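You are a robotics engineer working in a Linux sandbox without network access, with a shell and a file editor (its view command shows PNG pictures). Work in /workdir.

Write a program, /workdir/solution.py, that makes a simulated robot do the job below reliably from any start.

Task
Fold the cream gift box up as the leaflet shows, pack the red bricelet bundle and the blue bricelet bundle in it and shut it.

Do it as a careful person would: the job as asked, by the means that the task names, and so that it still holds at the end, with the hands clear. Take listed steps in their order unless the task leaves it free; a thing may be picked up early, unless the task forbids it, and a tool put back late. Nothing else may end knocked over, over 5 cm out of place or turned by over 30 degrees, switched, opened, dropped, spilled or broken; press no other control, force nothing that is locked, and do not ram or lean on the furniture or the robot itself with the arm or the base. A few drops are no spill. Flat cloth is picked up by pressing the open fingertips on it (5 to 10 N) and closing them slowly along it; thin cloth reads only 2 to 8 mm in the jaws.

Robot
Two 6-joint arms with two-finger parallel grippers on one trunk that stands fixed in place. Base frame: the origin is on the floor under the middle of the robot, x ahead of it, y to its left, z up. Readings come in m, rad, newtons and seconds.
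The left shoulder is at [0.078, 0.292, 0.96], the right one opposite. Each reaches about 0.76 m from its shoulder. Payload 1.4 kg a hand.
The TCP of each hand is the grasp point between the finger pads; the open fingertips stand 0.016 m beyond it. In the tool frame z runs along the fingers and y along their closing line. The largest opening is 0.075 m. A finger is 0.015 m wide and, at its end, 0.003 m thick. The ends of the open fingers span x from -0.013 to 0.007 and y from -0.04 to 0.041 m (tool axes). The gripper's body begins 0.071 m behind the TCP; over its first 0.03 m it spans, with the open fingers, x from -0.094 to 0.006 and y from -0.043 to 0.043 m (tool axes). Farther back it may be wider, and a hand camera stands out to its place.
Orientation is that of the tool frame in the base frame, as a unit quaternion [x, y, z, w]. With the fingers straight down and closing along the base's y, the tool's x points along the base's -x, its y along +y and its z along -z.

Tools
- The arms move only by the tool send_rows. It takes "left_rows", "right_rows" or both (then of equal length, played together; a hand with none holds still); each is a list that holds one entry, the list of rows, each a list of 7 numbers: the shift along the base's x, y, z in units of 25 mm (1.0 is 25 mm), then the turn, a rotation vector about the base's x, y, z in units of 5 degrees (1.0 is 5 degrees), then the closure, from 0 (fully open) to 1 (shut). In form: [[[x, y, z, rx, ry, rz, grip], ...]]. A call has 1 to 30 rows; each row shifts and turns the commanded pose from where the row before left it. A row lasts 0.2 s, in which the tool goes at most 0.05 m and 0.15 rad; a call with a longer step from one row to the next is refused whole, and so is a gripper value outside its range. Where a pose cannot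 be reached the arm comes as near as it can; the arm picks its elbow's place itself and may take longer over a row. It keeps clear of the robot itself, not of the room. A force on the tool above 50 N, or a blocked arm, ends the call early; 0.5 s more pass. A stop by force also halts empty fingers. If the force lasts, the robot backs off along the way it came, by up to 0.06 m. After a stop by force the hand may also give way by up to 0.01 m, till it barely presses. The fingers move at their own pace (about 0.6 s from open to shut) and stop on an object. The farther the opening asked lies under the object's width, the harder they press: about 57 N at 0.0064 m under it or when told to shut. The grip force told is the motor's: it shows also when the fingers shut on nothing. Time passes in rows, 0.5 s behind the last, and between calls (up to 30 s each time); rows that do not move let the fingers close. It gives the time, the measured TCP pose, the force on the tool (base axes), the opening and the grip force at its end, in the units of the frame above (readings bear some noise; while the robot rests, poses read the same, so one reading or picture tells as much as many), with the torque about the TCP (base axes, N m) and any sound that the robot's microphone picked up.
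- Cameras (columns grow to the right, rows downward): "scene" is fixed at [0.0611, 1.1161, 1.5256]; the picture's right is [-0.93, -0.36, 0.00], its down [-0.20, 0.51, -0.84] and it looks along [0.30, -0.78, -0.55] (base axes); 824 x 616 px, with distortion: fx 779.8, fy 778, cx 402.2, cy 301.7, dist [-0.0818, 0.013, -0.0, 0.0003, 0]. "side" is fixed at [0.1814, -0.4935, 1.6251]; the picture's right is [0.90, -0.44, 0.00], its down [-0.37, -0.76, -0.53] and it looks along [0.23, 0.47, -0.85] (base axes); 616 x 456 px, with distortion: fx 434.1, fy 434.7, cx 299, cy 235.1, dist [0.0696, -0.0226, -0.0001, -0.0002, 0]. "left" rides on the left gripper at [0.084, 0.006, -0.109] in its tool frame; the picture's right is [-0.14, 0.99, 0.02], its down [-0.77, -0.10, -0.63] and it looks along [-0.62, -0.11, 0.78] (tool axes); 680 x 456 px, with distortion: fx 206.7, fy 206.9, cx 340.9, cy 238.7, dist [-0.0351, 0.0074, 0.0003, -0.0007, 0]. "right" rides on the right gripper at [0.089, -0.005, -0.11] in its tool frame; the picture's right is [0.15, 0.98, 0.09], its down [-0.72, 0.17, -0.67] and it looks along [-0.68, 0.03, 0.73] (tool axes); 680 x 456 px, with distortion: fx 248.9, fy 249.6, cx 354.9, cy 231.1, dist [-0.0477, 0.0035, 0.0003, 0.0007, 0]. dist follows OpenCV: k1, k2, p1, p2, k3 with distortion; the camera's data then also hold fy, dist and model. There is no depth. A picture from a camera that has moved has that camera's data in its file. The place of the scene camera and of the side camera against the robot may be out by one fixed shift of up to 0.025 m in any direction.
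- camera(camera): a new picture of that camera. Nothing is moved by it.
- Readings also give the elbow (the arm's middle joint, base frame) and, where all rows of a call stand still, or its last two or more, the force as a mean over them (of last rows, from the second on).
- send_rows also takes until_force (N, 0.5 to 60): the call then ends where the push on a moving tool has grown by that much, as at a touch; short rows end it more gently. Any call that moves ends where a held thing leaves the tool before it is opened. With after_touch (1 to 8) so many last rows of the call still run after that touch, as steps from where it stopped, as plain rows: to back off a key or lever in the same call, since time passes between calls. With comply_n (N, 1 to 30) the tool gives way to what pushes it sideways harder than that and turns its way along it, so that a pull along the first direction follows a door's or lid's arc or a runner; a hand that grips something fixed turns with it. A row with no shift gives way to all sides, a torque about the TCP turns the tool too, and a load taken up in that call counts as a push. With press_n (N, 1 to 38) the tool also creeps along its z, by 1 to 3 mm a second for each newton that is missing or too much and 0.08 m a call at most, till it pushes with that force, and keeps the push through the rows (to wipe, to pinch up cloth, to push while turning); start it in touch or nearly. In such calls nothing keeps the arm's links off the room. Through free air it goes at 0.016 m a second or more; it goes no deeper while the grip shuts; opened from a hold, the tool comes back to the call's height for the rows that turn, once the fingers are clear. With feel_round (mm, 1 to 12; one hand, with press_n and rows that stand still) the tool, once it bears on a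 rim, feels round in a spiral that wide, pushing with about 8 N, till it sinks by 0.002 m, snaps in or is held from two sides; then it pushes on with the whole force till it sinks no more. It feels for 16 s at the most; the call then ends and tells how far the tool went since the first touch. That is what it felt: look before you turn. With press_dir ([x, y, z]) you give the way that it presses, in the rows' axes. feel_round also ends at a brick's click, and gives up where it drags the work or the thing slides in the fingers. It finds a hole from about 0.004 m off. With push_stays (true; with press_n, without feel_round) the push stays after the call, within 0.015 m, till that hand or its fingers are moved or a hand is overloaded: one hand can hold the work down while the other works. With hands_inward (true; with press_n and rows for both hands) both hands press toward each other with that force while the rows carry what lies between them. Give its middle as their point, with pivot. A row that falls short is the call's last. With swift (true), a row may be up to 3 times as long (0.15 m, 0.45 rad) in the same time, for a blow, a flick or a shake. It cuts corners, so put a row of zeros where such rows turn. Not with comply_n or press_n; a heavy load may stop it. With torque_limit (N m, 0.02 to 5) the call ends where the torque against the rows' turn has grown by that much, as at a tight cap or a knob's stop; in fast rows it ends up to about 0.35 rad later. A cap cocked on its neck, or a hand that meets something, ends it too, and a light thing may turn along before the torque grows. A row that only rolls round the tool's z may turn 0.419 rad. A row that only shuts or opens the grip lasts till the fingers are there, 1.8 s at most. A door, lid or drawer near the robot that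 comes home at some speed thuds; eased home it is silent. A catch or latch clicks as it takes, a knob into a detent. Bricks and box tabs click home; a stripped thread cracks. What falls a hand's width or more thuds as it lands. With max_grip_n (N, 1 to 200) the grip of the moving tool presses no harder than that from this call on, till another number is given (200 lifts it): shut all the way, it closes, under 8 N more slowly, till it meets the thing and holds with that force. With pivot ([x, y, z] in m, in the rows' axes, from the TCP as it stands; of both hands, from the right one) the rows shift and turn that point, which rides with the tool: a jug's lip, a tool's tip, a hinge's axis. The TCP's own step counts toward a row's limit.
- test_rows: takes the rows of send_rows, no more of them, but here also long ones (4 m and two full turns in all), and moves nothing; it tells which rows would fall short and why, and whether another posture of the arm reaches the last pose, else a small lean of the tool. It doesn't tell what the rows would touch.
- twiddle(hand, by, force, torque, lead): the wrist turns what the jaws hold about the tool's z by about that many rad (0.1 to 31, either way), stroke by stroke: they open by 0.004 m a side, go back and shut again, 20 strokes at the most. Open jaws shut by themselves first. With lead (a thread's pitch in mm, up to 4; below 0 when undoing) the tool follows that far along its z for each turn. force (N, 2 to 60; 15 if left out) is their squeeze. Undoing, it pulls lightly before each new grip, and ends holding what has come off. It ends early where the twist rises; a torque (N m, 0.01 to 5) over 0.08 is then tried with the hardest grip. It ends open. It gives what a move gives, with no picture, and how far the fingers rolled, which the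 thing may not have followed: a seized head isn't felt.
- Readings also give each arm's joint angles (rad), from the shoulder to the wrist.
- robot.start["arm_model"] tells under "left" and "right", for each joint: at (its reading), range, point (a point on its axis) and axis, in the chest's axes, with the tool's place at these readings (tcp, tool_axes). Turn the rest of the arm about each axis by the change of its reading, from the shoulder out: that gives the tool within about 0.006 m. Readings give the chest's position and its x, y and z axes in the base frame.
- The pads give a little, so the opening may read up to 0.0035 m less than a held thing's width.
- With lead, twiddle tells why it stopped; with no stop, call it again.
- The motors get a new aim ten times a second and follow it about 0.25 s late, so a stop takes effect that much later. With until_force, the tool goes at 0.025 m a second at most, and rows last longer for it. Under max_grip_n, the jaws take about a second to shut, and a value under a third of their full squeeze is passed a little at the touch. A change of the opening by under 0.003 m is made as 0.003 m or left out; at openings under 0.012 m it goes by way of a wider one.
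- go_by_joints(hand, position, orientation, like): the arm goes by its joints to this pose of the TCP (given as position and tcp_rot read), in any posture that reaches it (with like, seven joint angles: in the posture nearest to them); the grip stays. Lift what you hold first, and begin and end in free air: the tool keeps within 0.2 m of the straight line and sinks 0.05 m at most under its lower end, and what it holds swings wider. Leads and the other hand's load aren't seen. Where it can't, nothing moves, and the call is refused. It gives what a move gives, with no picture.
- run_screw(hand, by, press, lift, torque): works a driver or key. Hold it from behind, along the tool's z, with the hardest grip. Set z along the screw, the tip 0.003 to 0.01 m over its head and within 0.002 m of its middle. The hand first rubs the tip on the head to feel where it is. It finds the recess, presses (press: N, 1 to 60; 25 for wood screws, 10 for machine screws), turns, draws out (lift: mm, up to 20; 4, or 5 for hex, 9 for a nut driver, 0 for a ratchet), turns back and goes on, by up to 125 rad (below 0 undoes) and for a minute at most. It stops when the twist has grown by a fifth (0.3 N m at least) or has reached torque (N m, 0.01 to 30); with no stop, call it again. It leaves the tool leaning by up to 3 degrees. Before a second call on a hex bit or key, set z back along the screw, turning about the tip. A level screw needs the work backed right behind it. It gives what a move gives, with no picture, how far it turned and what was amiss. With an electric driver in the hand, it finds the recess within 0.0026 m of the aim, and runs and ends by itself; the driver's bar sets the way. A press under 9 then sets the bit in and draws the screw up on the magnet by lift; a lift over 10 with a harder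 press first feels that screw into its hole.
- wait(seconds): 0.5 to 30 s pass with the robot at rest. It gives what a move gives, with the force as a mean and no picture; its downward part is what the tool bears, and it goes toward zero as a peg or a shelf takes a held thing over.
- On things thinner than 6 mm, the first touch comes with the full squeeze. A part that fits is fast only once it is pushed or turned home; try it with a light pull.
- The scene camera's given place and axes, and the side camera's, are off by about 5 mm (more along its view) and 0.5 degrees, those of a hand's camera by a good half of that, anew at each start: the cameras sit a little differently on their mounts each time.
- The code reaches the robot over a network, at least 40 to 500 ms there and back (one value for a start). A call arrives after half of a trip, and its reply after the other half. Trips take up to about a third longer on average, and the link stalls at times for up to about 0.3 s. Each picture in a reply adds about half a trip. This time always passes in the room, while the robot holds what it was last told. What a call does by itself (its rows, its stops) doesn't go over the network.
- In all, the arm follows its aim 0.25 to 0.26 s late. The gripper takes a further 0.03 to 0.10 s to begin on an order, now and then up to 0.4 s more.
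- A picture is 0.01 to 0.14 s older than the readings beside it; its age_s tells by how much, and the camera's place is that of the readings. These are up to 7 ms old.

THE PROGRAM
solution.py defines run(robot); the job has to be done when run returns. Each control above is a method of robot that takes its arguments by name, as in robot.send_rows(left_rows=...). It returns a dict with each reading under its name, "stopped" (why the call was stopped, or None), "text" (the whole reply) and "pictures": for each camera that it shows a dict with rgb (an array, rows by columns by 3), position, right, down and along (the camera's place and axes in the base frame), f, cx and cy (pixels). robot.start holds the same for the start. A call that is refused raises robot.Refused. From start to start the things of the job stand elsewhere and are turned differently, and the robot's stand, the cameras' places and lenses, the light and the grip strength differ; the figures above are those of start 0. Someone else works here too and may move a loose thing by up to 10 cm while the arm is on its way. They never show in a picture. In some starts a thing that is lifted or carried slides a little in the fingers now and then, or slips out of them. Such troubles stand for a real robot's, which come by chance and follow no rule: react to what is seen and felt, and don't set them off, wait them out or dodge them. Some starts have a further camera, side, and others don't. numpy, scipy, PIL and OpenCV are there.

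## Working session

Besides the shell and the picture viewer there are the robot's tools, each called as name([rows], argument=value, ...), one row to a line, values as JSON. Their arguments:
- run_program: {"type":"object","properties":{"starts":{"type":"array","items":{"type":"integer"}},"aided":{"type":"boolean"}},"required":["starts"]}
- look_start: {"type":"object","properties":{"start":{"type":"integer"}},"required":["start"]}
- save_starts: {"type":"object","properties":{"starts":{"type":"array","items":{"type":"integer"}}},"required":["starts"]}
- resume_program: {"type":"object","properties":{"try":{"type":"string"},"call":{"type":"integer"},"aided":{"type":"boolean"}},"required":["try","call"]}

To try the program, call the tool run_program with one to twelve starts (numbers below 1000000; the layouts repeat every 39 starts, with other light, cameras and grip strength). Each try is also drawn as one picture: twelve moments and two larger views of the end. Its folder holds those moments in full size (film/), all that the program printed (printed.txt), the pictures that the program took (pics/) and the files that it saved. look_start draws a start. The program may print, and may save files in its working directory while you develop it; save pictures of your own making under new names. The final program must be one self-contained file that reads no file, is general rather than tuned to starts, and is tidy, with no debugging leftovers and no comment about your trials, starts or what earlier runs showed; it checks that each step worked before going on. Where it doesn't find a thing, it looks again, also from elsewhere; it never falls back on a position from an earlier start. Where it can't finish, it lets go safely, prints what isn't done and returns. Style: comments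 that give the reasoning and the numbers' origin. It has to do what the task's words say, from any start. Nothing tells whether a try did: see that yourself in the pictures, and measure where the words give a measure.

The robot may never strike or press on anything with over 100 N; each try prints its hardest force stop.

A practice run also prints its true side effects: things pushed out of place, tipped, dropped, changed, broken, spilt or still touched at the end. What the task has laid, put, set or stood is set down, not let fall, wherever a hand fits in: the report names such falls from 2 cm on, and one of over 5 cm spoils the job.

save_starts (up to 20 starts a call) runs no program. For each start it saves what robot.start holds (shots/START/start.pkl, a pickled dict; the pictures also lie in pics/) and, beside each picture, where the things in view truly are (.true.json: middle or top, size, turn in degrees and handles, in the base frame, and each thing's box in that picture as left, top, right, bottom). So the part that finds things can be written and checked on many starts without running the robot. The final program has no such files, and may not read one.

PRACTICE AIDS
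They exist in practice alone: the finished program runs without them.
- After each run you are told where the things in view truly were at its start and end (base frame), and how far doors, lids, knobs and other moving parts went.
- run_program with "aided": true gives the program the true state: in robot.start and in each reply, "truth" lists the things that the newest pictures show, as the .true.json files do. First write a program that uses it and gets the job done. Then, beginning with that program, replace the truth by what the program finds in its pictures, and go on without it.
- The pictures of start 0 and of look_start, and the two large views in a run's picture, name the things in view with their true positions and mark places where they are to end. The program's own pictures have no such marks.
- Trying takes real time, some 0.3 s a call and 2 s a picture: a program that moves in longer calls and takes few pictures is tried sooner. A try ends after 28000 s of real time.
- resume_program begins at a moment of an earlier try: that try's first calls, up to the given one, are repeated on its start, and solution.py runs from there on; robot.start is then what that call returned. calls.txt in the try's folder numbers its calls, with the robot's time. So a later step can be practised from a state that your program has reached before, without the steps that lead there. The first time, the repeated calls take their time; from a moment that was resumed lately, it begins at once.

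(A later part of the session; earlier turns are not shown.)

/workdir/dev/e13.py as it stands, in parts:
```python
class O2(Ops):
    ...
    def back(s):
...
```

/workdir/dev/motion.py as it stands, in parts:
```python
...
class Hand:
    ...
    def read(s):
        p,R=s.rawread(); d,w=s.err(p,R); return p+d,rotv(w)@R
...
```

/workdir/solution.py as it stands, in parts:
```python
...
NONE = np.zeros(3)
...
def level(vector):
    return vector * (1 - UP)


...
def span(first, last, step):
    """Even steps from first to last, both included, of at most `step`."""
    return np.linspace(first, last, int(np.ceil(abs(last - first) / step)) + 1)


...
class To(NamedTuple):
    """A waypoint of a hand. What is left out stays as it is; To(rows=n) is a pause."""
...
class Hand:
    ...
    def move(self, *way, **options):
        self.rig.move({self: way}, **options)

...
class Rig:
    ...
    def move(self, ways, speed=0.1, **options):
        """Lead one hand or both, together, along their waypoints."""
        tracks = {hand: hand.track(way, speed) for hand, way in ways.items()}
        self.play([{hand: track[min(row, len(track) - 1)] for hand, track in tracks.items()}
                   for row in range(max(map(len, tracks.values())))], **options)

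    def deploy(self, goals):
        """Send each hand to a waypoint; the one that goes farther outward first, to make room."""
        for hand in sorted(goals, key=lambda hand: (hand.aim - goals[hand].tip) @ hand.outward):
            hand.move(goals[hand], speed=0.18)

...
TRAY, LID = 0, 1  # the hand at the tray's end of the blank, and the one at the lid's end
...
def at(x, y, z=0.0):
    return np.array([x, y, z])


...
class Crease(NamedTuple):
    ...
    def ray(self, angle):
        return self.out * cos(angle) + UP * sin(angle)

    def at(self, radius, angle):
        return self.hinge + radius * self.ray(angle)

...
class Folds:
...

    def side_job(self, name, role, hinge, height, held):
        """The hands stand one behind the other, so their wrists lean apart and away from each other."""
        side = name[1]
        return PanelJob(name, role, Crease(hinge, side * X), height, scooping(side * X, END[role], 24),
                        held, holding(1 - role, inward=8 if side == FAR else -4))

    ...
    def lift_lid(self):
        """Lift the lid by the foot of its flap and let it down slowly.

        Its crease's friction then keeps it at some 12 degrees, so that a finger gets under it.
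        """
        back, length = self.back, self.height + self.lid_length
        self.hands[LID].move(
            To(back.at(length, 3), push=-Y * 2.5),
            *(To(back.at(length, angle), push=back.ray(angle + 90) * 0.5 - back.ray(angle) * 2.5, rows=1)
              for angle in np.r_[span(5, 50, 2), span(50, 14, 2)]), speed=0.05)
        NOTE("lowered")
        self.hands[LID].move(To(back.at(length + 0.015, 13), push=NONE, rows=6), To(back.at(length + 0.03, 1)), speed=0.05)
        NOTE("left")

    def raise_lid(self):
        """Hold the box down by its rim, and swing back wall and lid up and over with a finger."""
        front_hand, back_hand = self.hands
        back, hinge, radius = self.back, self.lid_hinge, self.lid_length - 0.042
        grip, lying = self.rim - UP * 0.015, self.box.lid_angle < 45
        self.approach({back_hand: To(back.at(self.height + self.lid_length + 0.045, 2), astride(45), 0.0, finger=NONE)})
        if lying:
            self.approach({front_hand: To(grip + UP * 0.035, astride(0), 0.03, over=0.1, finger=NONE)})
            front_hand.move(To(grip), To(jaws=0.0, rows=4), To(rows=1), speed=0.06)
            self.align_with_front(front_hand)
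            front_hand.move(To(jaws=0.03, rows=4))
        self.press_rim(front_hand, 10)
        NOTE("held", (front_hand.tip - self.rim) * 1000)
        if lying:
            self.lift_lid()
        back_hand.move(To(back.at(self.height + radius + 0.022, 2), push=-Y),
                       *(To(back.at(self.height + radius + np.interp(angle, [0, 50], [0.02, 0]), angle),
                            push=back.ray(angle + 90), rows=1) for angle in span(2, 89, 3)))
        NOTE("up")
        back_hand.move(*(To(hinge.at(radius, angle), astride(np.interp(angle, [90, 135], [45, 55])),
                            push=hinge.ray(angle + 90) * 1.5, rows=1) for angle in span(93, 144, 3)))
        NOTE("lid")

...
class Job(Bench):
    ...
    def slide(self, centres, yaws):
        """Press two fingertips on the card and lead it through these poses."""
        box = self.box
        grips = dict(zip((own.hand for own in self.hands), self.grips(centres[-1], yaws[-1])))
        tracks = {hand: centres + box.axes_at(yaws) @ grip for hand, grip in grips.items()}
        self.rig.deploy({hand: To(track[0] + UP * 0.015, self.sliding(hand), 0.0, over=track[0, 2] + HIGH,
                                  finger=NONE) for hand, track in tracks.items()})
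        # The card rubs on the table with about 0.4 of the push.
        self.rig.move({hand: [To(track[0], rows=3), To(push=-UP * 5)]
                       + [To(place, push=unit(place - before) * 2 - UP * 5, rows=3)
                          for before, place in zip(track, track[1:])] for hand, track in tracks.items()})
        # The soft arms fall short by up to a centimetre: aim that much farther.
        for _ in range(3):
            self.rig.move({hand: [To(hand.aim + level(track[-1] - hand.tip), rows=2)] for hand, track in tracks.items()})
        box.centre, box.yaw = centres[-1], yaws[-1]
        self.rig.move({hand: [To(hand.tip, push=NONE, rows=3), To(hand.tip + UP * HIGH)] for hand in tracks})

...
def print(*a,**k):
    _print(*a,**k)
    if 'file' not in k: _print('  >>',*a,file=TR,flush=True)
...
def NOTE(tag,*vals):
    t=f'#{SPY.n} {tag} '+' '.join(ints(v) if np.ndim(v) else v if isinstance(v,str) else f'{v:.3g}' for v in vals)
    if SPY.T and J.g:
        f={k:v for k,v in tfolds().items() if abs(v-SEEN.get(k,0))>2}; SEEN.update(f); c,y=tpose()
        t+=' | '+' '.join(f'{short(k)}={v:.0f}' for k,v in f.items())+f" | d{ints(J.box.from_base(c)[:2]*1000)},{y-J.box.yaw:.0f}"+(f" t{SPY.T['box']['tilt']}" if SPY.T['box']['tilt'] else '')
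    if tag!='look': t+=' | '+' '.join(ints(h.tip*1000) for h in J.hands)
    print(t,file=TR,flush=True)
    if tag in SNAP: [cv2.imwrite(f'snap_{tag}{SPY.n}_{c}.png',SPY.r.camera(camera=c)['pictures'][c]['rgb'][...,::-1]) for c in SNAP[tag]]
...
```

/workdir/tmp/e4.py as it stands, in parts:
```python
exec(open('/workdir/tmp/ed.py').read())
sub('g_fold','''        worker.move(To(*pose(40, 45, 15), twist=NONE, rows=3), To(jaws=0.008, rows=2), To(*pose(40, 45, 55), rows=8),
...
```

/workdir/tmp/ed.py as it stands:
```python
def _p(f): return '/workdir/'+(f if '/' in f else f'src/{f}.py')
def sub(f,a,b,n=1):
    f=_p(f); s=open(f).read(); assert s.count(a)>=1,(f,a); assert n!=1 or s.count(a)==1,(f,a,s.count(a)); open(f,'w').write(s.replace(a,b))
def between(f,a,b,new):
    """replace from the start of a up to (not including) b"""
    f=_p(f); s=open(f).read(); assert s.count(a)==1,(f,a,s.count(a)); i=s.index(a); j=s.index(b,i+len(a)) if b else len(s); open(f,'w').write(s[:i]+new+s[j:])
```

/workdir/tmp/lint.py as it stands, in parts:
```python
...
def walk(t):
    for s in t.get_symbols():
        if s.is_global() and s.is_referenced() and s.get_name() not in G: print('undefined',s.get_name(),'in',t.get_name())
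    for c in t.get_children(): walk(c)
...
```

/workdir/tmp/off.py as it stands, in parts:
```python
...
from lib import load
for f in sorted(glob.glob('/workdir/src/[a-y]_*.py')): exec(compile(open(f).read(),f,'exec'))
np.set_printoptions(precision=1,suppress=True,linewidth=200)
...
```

```bash
cd /workdir; cat src/e_table.py src/f_bench.py; cat tmp/lint.py
```

```text
# --------------------------------------------------------------------------------------
# The table and the bundles
# --------------------------------------------------------------------------------------

BUNDLE_LENGTH, BUNDLE_WIDTH, BUNDLE_HEIGHT = 0.116, 0.049, 0.025
BAND_HEIGHT = 0.02   # the mean height of what shows of the band: its top and one side
GRIP_HEIGHT = 0.004  # of the fingertips over the bundle's underside
GRIP_FORCE = 5.0     # soft food is dented from about 7 N


class Bundle(NamedTuple):
    centre: np.ndarray  # under its middle, on what it lies on
    along: np.ndarray

    def spine(self):
        """Points on its middle line; no part of it is more than 0.035 m from them."""
        return self.centre[..., None, :] + self.along[..., None, :] * np.c_[[-0.035, 0, 0.035]]


def clearance_map(blocked):
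    """For each map cell, the distance to the nearest blocked one."""
    return cv2.distanceTransform((~blocked).astype(np.uint8), cv2.DIST_L2, 5) * CELL


def covered(polygons):
    """The map cells under these polygons."""
    cells = np.zeros(MAP.shape[:2], np.uint8)
    for polygon in polygons:
        cv2.fillPoly(cells, [np.column_stack(map_cells(polygon)[::-1]).astype(np.int32)], 1)
    return cells > 0


def median_of(layers, shown):
    """Cell by cell, the median of the layers that show the cell; 0 where none does."""
    layers, shown = np.array(layers), np.array(shown)[..., None]
    ranked = np.sort(np.where(shown, layers, np.inf), axis=0)
    count = shown.sum(axis=0, keepdims=True)
    middle = sum(np.take_along_axis(ranked, rank, axis=0) for rank in ((count - 1) // 2, count // 2))
    return np.where(count > 0, middle / 2, 0)[0].astype(np.float32)


class Table:
    """Maps of how far each place is inside the table's edges, and from what stands on it."""

    def __init__(self, views, box, bundles):
        self.height = box.centre[2]
        images, shown = zip(*(view.from_above(self.height) for view in views))
        # Only what lies at the table's height falls on the same cells in all pictures, so the
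        # lines of the floor drop out of the median.
        slopes = median_of([np.dstack(slopes_of(image, own, 1.5)) for image, own in zip(images, shown)],
                           shown)
        # The blank, the bundles and the robot's own foot have edges too.
        other = (clearance_map(covered([box.to_base(box.pattern.outline)])) < 0.022) | (MAP[..., 0] < 0.15)
        for place in bundles:
            other |= norm(MAP - level(place)) < 0.11
        slopes[other] = 0
        borne = np.array([box.centre, *bundles])
        # The front edge and both ends are square to each other.
        edges = max(([self.edge(slopes, borne, front + turn) for turn in (0, -90, 90)] for front in span(145, 215, 1)),
                    key=lambda edges: sum(votes for votes, _ in edges))
        self.inside = np.min([inside for _, inside in edges], axis=0)
        # Any other clear edge is the foot of something; keep off it and all that is behind it.
        # Wood figure makes steps of up to 4 % a cell, the leaflet's foot of 15 % and more.
        feet = ((norm(slopes) > 0.09) & (self.inside > 0.04) & (np.sum(shown, axis=0) >= 3)
                & (MAP[..., 0] > borne[:, 0].min()))
        feet = cv2.morphologyEx(feet.astype(np.uint8), cv2.MORPH_OPEN, np.ones((2, 2)))
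        # A foot that shows only in patches is joined up across gaps of up to 0.1 m.
        behind = cv2.morphologyEx(np.maximum.accumulate(feet), cv2.MORPH_CLOSE, np.ones((1, 25)))
        self.free = clearance_map(behind > 0)

    @staticmethod
    def edge(slopes, borne, outward):
        """The clearest straight edge that faces this heading, beyond the places borne.

        Gives its votes and each cell's distance inside it.
        """
        normal = yawed(outward) @ AHEAD
        steps = slopes[..., :3] * normal[0] + slopes[..., 3:] * normal[1]
        distance = MAP @ normal - np.max(borne @ normal)
        cells = distance > 0.03
        strength = norm(steps[cells])**2
        votes = np.bincount(np.rint(distance[cells] / CELL).astype(int), strength / (strength + 0.04**2), minlength=1)
        # It takes a 4 % step along 0.1 m to count; else the table runs on out of the map.
        if votes.max() < 0.5 * 0.1 / CELL:
            return 0, np.full_like(distance, np.inf)
        return votes.max(), votes.argmax() * CELL - distance


def band_colour(log_rgb, colour):
    """How strongly a pixel has the colour of a bundle's band, on the log scale.

    Wood and wafers are reddish too, but have far more green than blue, which the band has not.
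    """
    red, green, blue = np.moveaxis(log_rgb, -1, 0)
    return red - 1.6 * green + 0.6 * blue if colour == "red" else blue - red


def spot_bundle(views, colour, height, allowed):
    """The allowed place where the pictures show most of this band's colour."""
    total = count = 0
    for view in views:
        image, shown = view.from_above(height + BAND_HEIGHT)
        if np.any(shown & allowed):
            strength = band_colour(image, colour)
            strength = np.clip(strength - np.median(strength[shown & allowed]) - 0.3, 0, 1) * shown
            total, count = total + cv2.GaussianBlur(strength, (0, 0), 3), count + shown
    strength = total / np.maximum(count, 3) * allowed
    # The label parts the band in two, so the peak lies off its middle.
    band = (norm(MAP - MAP.reshape(-1, 3)[strength.argmax()]) < 0.07) & (strength >= 0.25 * strength.max())
    return MAP[band].mean(axis=0) + UP * height


def see_bundle(view, colour, near):
    """The bundle with this band within 0.12 m of a place, from a close picture; or None."""
    ticks = np.arange(-0.17, 0.17, 0.001)
    grid = near + np.stack(np.meshgrid(ticks, ticks, [BAND_HEIGHT], indexing="ij"), -1)[:, :, 0]
    pixels = view.project(grid)
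    image, shown = sample(view.log, pixels), view.shows(pixels)
    strength = cv2.GaussianBlur(band_colour(image, colour), (0, 0), 1.5)
    within = shown & (norm(level(grid - near)) < 0.14)
    if not within.any():
        return None
    usual, peak = np.percentile(strength[within], [90, 99.9])
    if peak - usual < 0.2:
        return None
    # The white label parts the band: join patches less than 40 mm apart, and take the largest.
    band = within & (strength > usual + 0.55 * (peak - usual))
    labels = cv2.connectedComponents(cv2.dilate(band.astype(np.uint8), np.ones((41, 41))))[1]
    band &= labels == np.bincount(labels[band]).argmax()
    points = grid[band]
    # The grooves between the wafers give the direction.
    along_x, along_y = slopes_of(image[..., :2], shown, 1.0)
    close = norm(grid - points.mean(axis=0)) < 0.05
    twice = np.sum(((along_x + 1j * along_y)**2)[close & (norm(grid - points.mean(axis=0)) > 0.03)])
    across = yawed(np.degrees(np.angle(twice)) / 2) @ AHEAD
    along = np.cross(across, UP)
    low, high = np.percentile(points @ np.c_[along, across], [1, 99], axis=0)
    if not (0.015 < (high - low)[0] < 0.06 and abs((high - low)[1] - BUNDLE_WIDTH) < 0.015):
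        return None
    return Bundle(np.c_[along, across] @ (low + high) / 2 + UP * near[2], along)


# --------------------------------------------------------------------------------------
# Looking, and moving things about on the table
# --------------------------------------------------------------------------------------

# Poses for pictures, for the left hand and mirrored for the right one: fingertip (x, y, z),
# heading of the camera's side, lean (x, y). The first set, at the height where the hands
# begin, takes in the whole table. The second, with z over the table, spreads over the places
# and leans of the work, so that each joint's error shows.
SURVEY_POSES = [((0.33, 0.48, 0.95), 255, (0, 0)), ((0.42, 0.42, 0.95), 180, (-22, 0)),
                ((0.38, 0.14, 0.95), 180, (-20, 5)), ((0.30, 0.12, 0.95), 90, (0, 5)),
                ((0.30, 0.36, 0.95), 135, (0, 0))]
GAUGE_POSES = [((0.45, 0.28, 0.12), 100, (0, 10)), ((0.44, 0.16, 0.10), 180, (-5, 35)),
               ((0.42, 0.02, 0.10), 90, (-5, 25)), ((0.29, -0.02, 0.12), 90, (0, 15)),
               ((0.35, -0.08, 0.10), 180, (-10, 35)), ((0.38, 0.04, 0.16), 170, (-28, 0)),
               ((0.40, 0.13, 0.14), 235, (-8, -5)), ((0.33, 0.08, 0.14), 55, (0, 0)),
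               ((0.32, 0.20, 0.11), 170, (-12, 0))]
COLOURS = ("red", "blue")
TRAY, LID = 0, 1  # the hand at the tray's end of the blank, and the one at the lid's end
HIGH = 0.085      # a fingertip this far over the table passes over all walls


class Bench:
    """The robot at its table, with what it knows of the box and the bundles."""

    def __init__(self, robot):
        self.rig = Rig(robot)
        self.box = self.table = None
        self.hands = []      # the tray's and the lid's hand, in the frame of the box
        self.bundles = {}    # those that still lie on the table
        self.clarity = 0.35  # how clearly the box's edges showed when it was last found

    def stand_back(self, but=None):
        rests = {hand: AHEAD * 0.3 + hand.outward * 0.42 + UP * 0.95 for hand in self.rig.hands if hand is not but}
        self.rig.deploy({hand: To(rest, stance(-AHEAD), WIDE, over=rest[2], finger=NONE)
                         for hand, rest in rests.items() if norm(hand.aim - rest) > 0.001})

    def tour(self, poses, height=0.0):
        """A picture of each hand's camera from each of these poses."""
        views = []
        for hand in self.rig.hands:
            mirror = AHEAD + hand.outward + UP
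            for tip, camera, lean in poses:
                axes = stance(yawed(camera) @ AHEAD * mirror, np.r_[lean, 0] * mirror)
                hand.move(To(tip * mirror + UP * height, axes, over=0), To(rows=1), speed=0.2)
                views.append(View(self.rig, hand.name))
            self.stand_back()
        return views

    def survey(self):
        """Find the blank; from its outline, its size, the table's height and the arms' errors."""
        rig = self.rig
        self.stand_back()
        fixed = [View(rig, name) for name in ("scene", "side") if name in rig.robot.start["pictures"]]
        views = self.tour(SURVEY_POSES)
        found = find_blank(fixed + views)
        if not found:
            raise Setback("the blank is not to be seen")
        pattern, centre, yaw = found
        views += self.tour(GAUGE_POSES, centre[2])
        # As the blank's size and the arms' errors become known, more pictures come to fit.
        for least in (2, 4, 6):
            sightings, pattern = sight_blank(views, pattern, centre, yaw)
            if any(sum(s.view.hand is hand for s in sightings) < least for hand in rig.hands):
                raise Setback("too few pictures show the blank at one place")
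            centre, yaw, scale, scatter = calibrate(rig.hands, sightings, centre, yaw)
            pattern = Pattern(*pattern.size * scale)
        if scatter > 0.005:
            raise Setback("the pictures disagree on the blank's place")
        for sighting in sight_blank(fixed, pattern, centre, yaw, resize=False)[0]:
            rig.fixed_cameras[sighting.view.name] = sighting.camera(centre, yaw)
        for view in views:
            view.place()
        self.box = Box(pattern, centre, yaw)
        self.hands = [BoxHand(hand, self.box) for hand in rig.hands[::-self.box.way]]
        places = [spot_bundle(views, colour, centre[2], self.in_reach()) for colour in COLOURS]
        self.table = Table(views, self.box, places)
        self.bundles = {colour: self.look_at_bundle(colour, place) for colour, place in zip(COLOURS, places)}
        return True

    def in_reach(self):
        return np.any([norm(level(MAP - hand.arm.shoulder)) < 0.72 for hand in self.rig.hands], axis=0)

    def nearer_hand(self, place):
        return min(self.rig.hands, key=lambda hand: norm(place - hand.arm.shoulder))

    def box_views(self, height):
        """Pictures of the box from two sides, which between them fix every panel's angle."""
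        box = self.box
        goals = {}
        # Once all is packed, the tray's hand stays outside the lid's swing.
        for own, y, camera in zip(self.hands, (-0.09 if self.bundles else -0.2, 0.2), (0.4, 4)):
            hand = own.hand
            tip = box.to_base(LEFT * y) + UP * height
            # Each hand keeps to where it has room, however the box lies.
            sideways = np.clip(tip @ hand.outward, box.to_base(LEFT * 0.055) @ hand.outward + 0.13, 0.45)
            tip = AHEAD * np.clip(tip[0], 0.33, 0.47) + hand.outward * sideways + UP * tip[2]
            axes = stance(hand.outward * camera - AHEAD, hand.outward * 8 - AHEAD * 5)
            goals[hand] = To(tip, axes, 0.0, over=tip[2], finger=NONE)
        self.rig.deploy(goals)
        self.rig.move({hand: [To(rows=1)] for hand in goals})
        self.rig.regain_step()
        return [View(self.rig, name) for name in ("left", "right", *self.rig.fixed_cameras)]

    def look(self, *creases):
        """Find the box again, and with it the angles of these creases (name: angles to try)."""
        box = self.box
        centre, yaw, folds = box.centre, box.yaw, dict(box.folds)
        for height in (0.14, 0.2):
            tracker = Tracker(box, self.box_views(height))
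            clarity = tracker.follow(0.03, 8, creases)
            # A model that has caught on the wrong edges is at most 0.7 times as clear as a true one.
            if clarity < 0.85 * self.clarity:
                clarity = tracker.follow(0.14, 40, creases)
            if clarity > 0.7 * self.clarity:
                self.clarity = max(clarity, 0.3)
                self.follow_bundles(tracker.views)
                return
            box.centre, box.yaw, box.folds = centre, yaw, dict(folds)
        self.clarity = max(0.8 * self.clarity, 0.3)
        raise Setback("the box is not where, or not as, it should be")

    def follow_bundles(self, views):
        """Look closely at a bundle unless these pictures, good to about 0.02 m, show it at its place."""
        for colour, bundle in self.bundles.items():
            around = (norm(MAP - level(bundle.centre)) < 0.13) & (self.table.inside > 0)
            spot = spot_bundle(views, colour, self.table.height, around)
            if norm(spot - bundle.centre) > 0.028:
                self.bundles[colour] = self.look_at_bundle(colour, bundle.centre)
                NOTE("moved", (self.bundles[colour].centre - bundle.centre)[:2] * 1000)

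    def look_at_bundle(self, colour, place):
        """The bundle as a hand sees it from above; if it is gone, it is sought on the whole table."""
        for attempt in range(3):
            if attempt:
                self.stand_back()
                place = spot_bundle(self.tour(SURVEY_POSES), colour, self.table.height,
                                    self.in_reach() & (self.table.inside > 0))
            hand = self.nearer_hand(place)
            self.stand_back(but=hand)
            home = level(hand.arm.shoulder - place)
            # The fingertips stay beyond the bundle, out of the camera's way to it.
            lean = unit(home) * np.interp(norm(home), [0.35, 0.62], [0, 38])
            axes = stance(yawed(25 * attempt * (-1)**attempt) @ home, lean)
            tip = place - axes @ [max(0.02, 0.27 - norm(home)), 0, 0.17]
            hand.move(To(tip, axes, WIDE, over=place[2] + 0.13, finger=NONE), To(rows=1), speed=0.2)
            bundle = see_bundle(View(self.rig, hand.name), colour, place)
            if bundle:
                return bundle
        raise Setback(f"the {colour} bundle is not to be seen")


# crude undefined-name / attribute check
import ast,builtins,sys,symtable
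src=open('/workdir/solution.py').read(); top=symtable.symtable(src,'s','exec'); G={s.get_name() for s in top.get_symbols() if s.is_assigned() or s.is_imported() or s.is_namespace()}|set(dir(builtins))|{'SPY','__class__'}
def walk(t):
    for s in t.get_symbols():
        if s.is_global() and s.is_referenced() and s.get_name() not in G: print('undefined',s.get_name(),'in',t.get_name())
    for c in t.get_children(): walk(c)
walk(top); T=ast.parse(src); A=set()
for n in ast.walk(T):
    if isinstance(n,ast.FunctionDef): A.add(n.name)
    if isinstance(n,ast.Attribute) and isinstance(n.ctx,ast.Store): A.add(n.attr)
    if isinstance(n,ast.ClassDef): A|={x.id for b in n.body if isinstance(b,(ast.Assign,ast.AnnAssign)) for x in ast.walk(b) if isinstance(x,ast.Name)}
U=set()
for n in ast.walk(T):
    if isinstance(n,ast.Attribute):
        U.add(n.attr); o=n.value.id if isinstance(n.value,ast.Name) else getattr(n.value,'attr','')
        if o in('self','rig','box','hand','folds','table','worker','holder','job','view','tracker','bench','crease','planner','step') and n.attr not in A and not n.attr.startswith('_'): print('attr?',o,n.attr,n.lineno)
    if isinstance(n,ast.Name) and isinstance(n.ctx,ast.Load): U.add(n.id)
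if len(sys.argv)>1: print('unused',sorted(x for x in (A|G)-U-set(dir(builtins)) if not x.startswith('__')))
```

```bash
cd /workdir; cat > final.py <<'E'
import glob,re,ast
src=''.join(open(f).read().strip('\n')+'\n\n\n' for f in sorted(glob.glob('/workdir/src/[a-y]_*.py')))
src=re.sub(r'(?m)^ *NOTE\(.*\n','',src).rstrip('\n')+'\n'
assert 'NOTE' not in src
T=ast.parse(src); open('/workdir/solution.py','w').write(src)
for i,l in enumerate(src.split('\n'),1):
    if len(l)>120 or l!=l.rstrip(): print('long',i,len(l),l.strip()[:70])
for f in ast.walk(T):
    if isinstance(f,ast.FunctionDef):
        st={n.id for n in ast.walk(f) if isinstance(n,ast.Name) and isinstance(n.ctx,ast.Store)}|{a.arg for a in f.args.args}
        ld={n.id for n in ast.walk(f) if isinstance(n,ast.Name) and isinstance(n.ctx,ast.Load)}
        if st-ld-{'_'}: print('unused local',f.name,st-ld-{'_'})
print(len(src.split('\n')),'lines', '\n\n\n\n' in src)
E
python3 final.py; python3 tmp/lint.py u; grep -n "print(\|open(\|truth\|start [0-9]\|trial\|earlier run" solution.py
```

```text
long 1771 123 self.hands[LID].move(To(back.at(length + 0.015, 13), push=NONE, rows=6
long 2078 121 self.rig.move({hand: [To(hand.aim + level(track[-1] - hand.tip), rows=
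unused local deploy {'self'}
unused local side_job {'self'}
2337 lines False
attr? folds update 966
attr? folds update 1519
attr? folds update 1530
attr? folds update 1598
attr? folds update 1669
attr? folds update 1718
attr? folds update 1849
attr? folds values 2025
attr? folds items 964
attr? folds items 966
unused ['SPY', 'run']
582:    def footprint(self):
2046:        corners = box.footprint()
2292:                print(f"{name}: not yet as it should be")
2294:                print(f"{name}: {trouble}")
2336:    print("Not done: " + "; ".join(undone) if undone else "The box is folded, packed and shut.")
```

```bash
cd /workdir; python3 - <<'E'
exec(open('/workdir/tmp/ed.py').read())
between('g_fold','        back, length = self.back, self.height + self.lid_length\n','    def raise_lid','''        hand, back, length = self.hands[LID], self.back, self.height + self.lid_length
        hand.move(To(back.at(length, 3), push=-Y * 2.5),
                  *(To(back.at(length, angle), push=back.ray(angle + 90) * 0.5 - back.ray(angle) * 2.5, rows=1)
                    for angle in np.r_[span(5, 50, 2), span(50, 14, 2)]), speed=0.05)
        NOTE("lowered")
        hand.move(To(back.at(length + 0.015, 13), push=NONE, rows=6), To(back.at(length + 0.03, 1)), speed=0.05)
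        NOTE("left")

''')
sub('h_job','''            self.rig.move({hand: [To(hand.aim + level(track[-1] - hand.tip), rows=2)] for hand, track in tracks.items()})''','''            self.rig.move({hand: [To(hand.aim + level(track[-1] - hand.tip), rows=2)]
                           for hand, track in tracks.items()})''')
sub('b_arm','    def deploy(self, goals):','    @staticmethod\n    def deploy(goals):')
sub('g_fold','    def side_job(self, name,','    @staticmethod\n    def side_job(name,')
sub('f_bench','# Looking, and moving things about on the table','# Looking at the table, the box and the bundles')
E
python3 final.py; python3 tmp/lint.py u | grep -v attr; python3 -c "import solution; print('ok')"; cp solution.py sol_124.py; cp -r src src_124; df -h /workdir | tail -1
```

```text
2339 lines False
unused ['SPY', 'run']
ok
/dev/vda        252G   10G   72G  13% /
```

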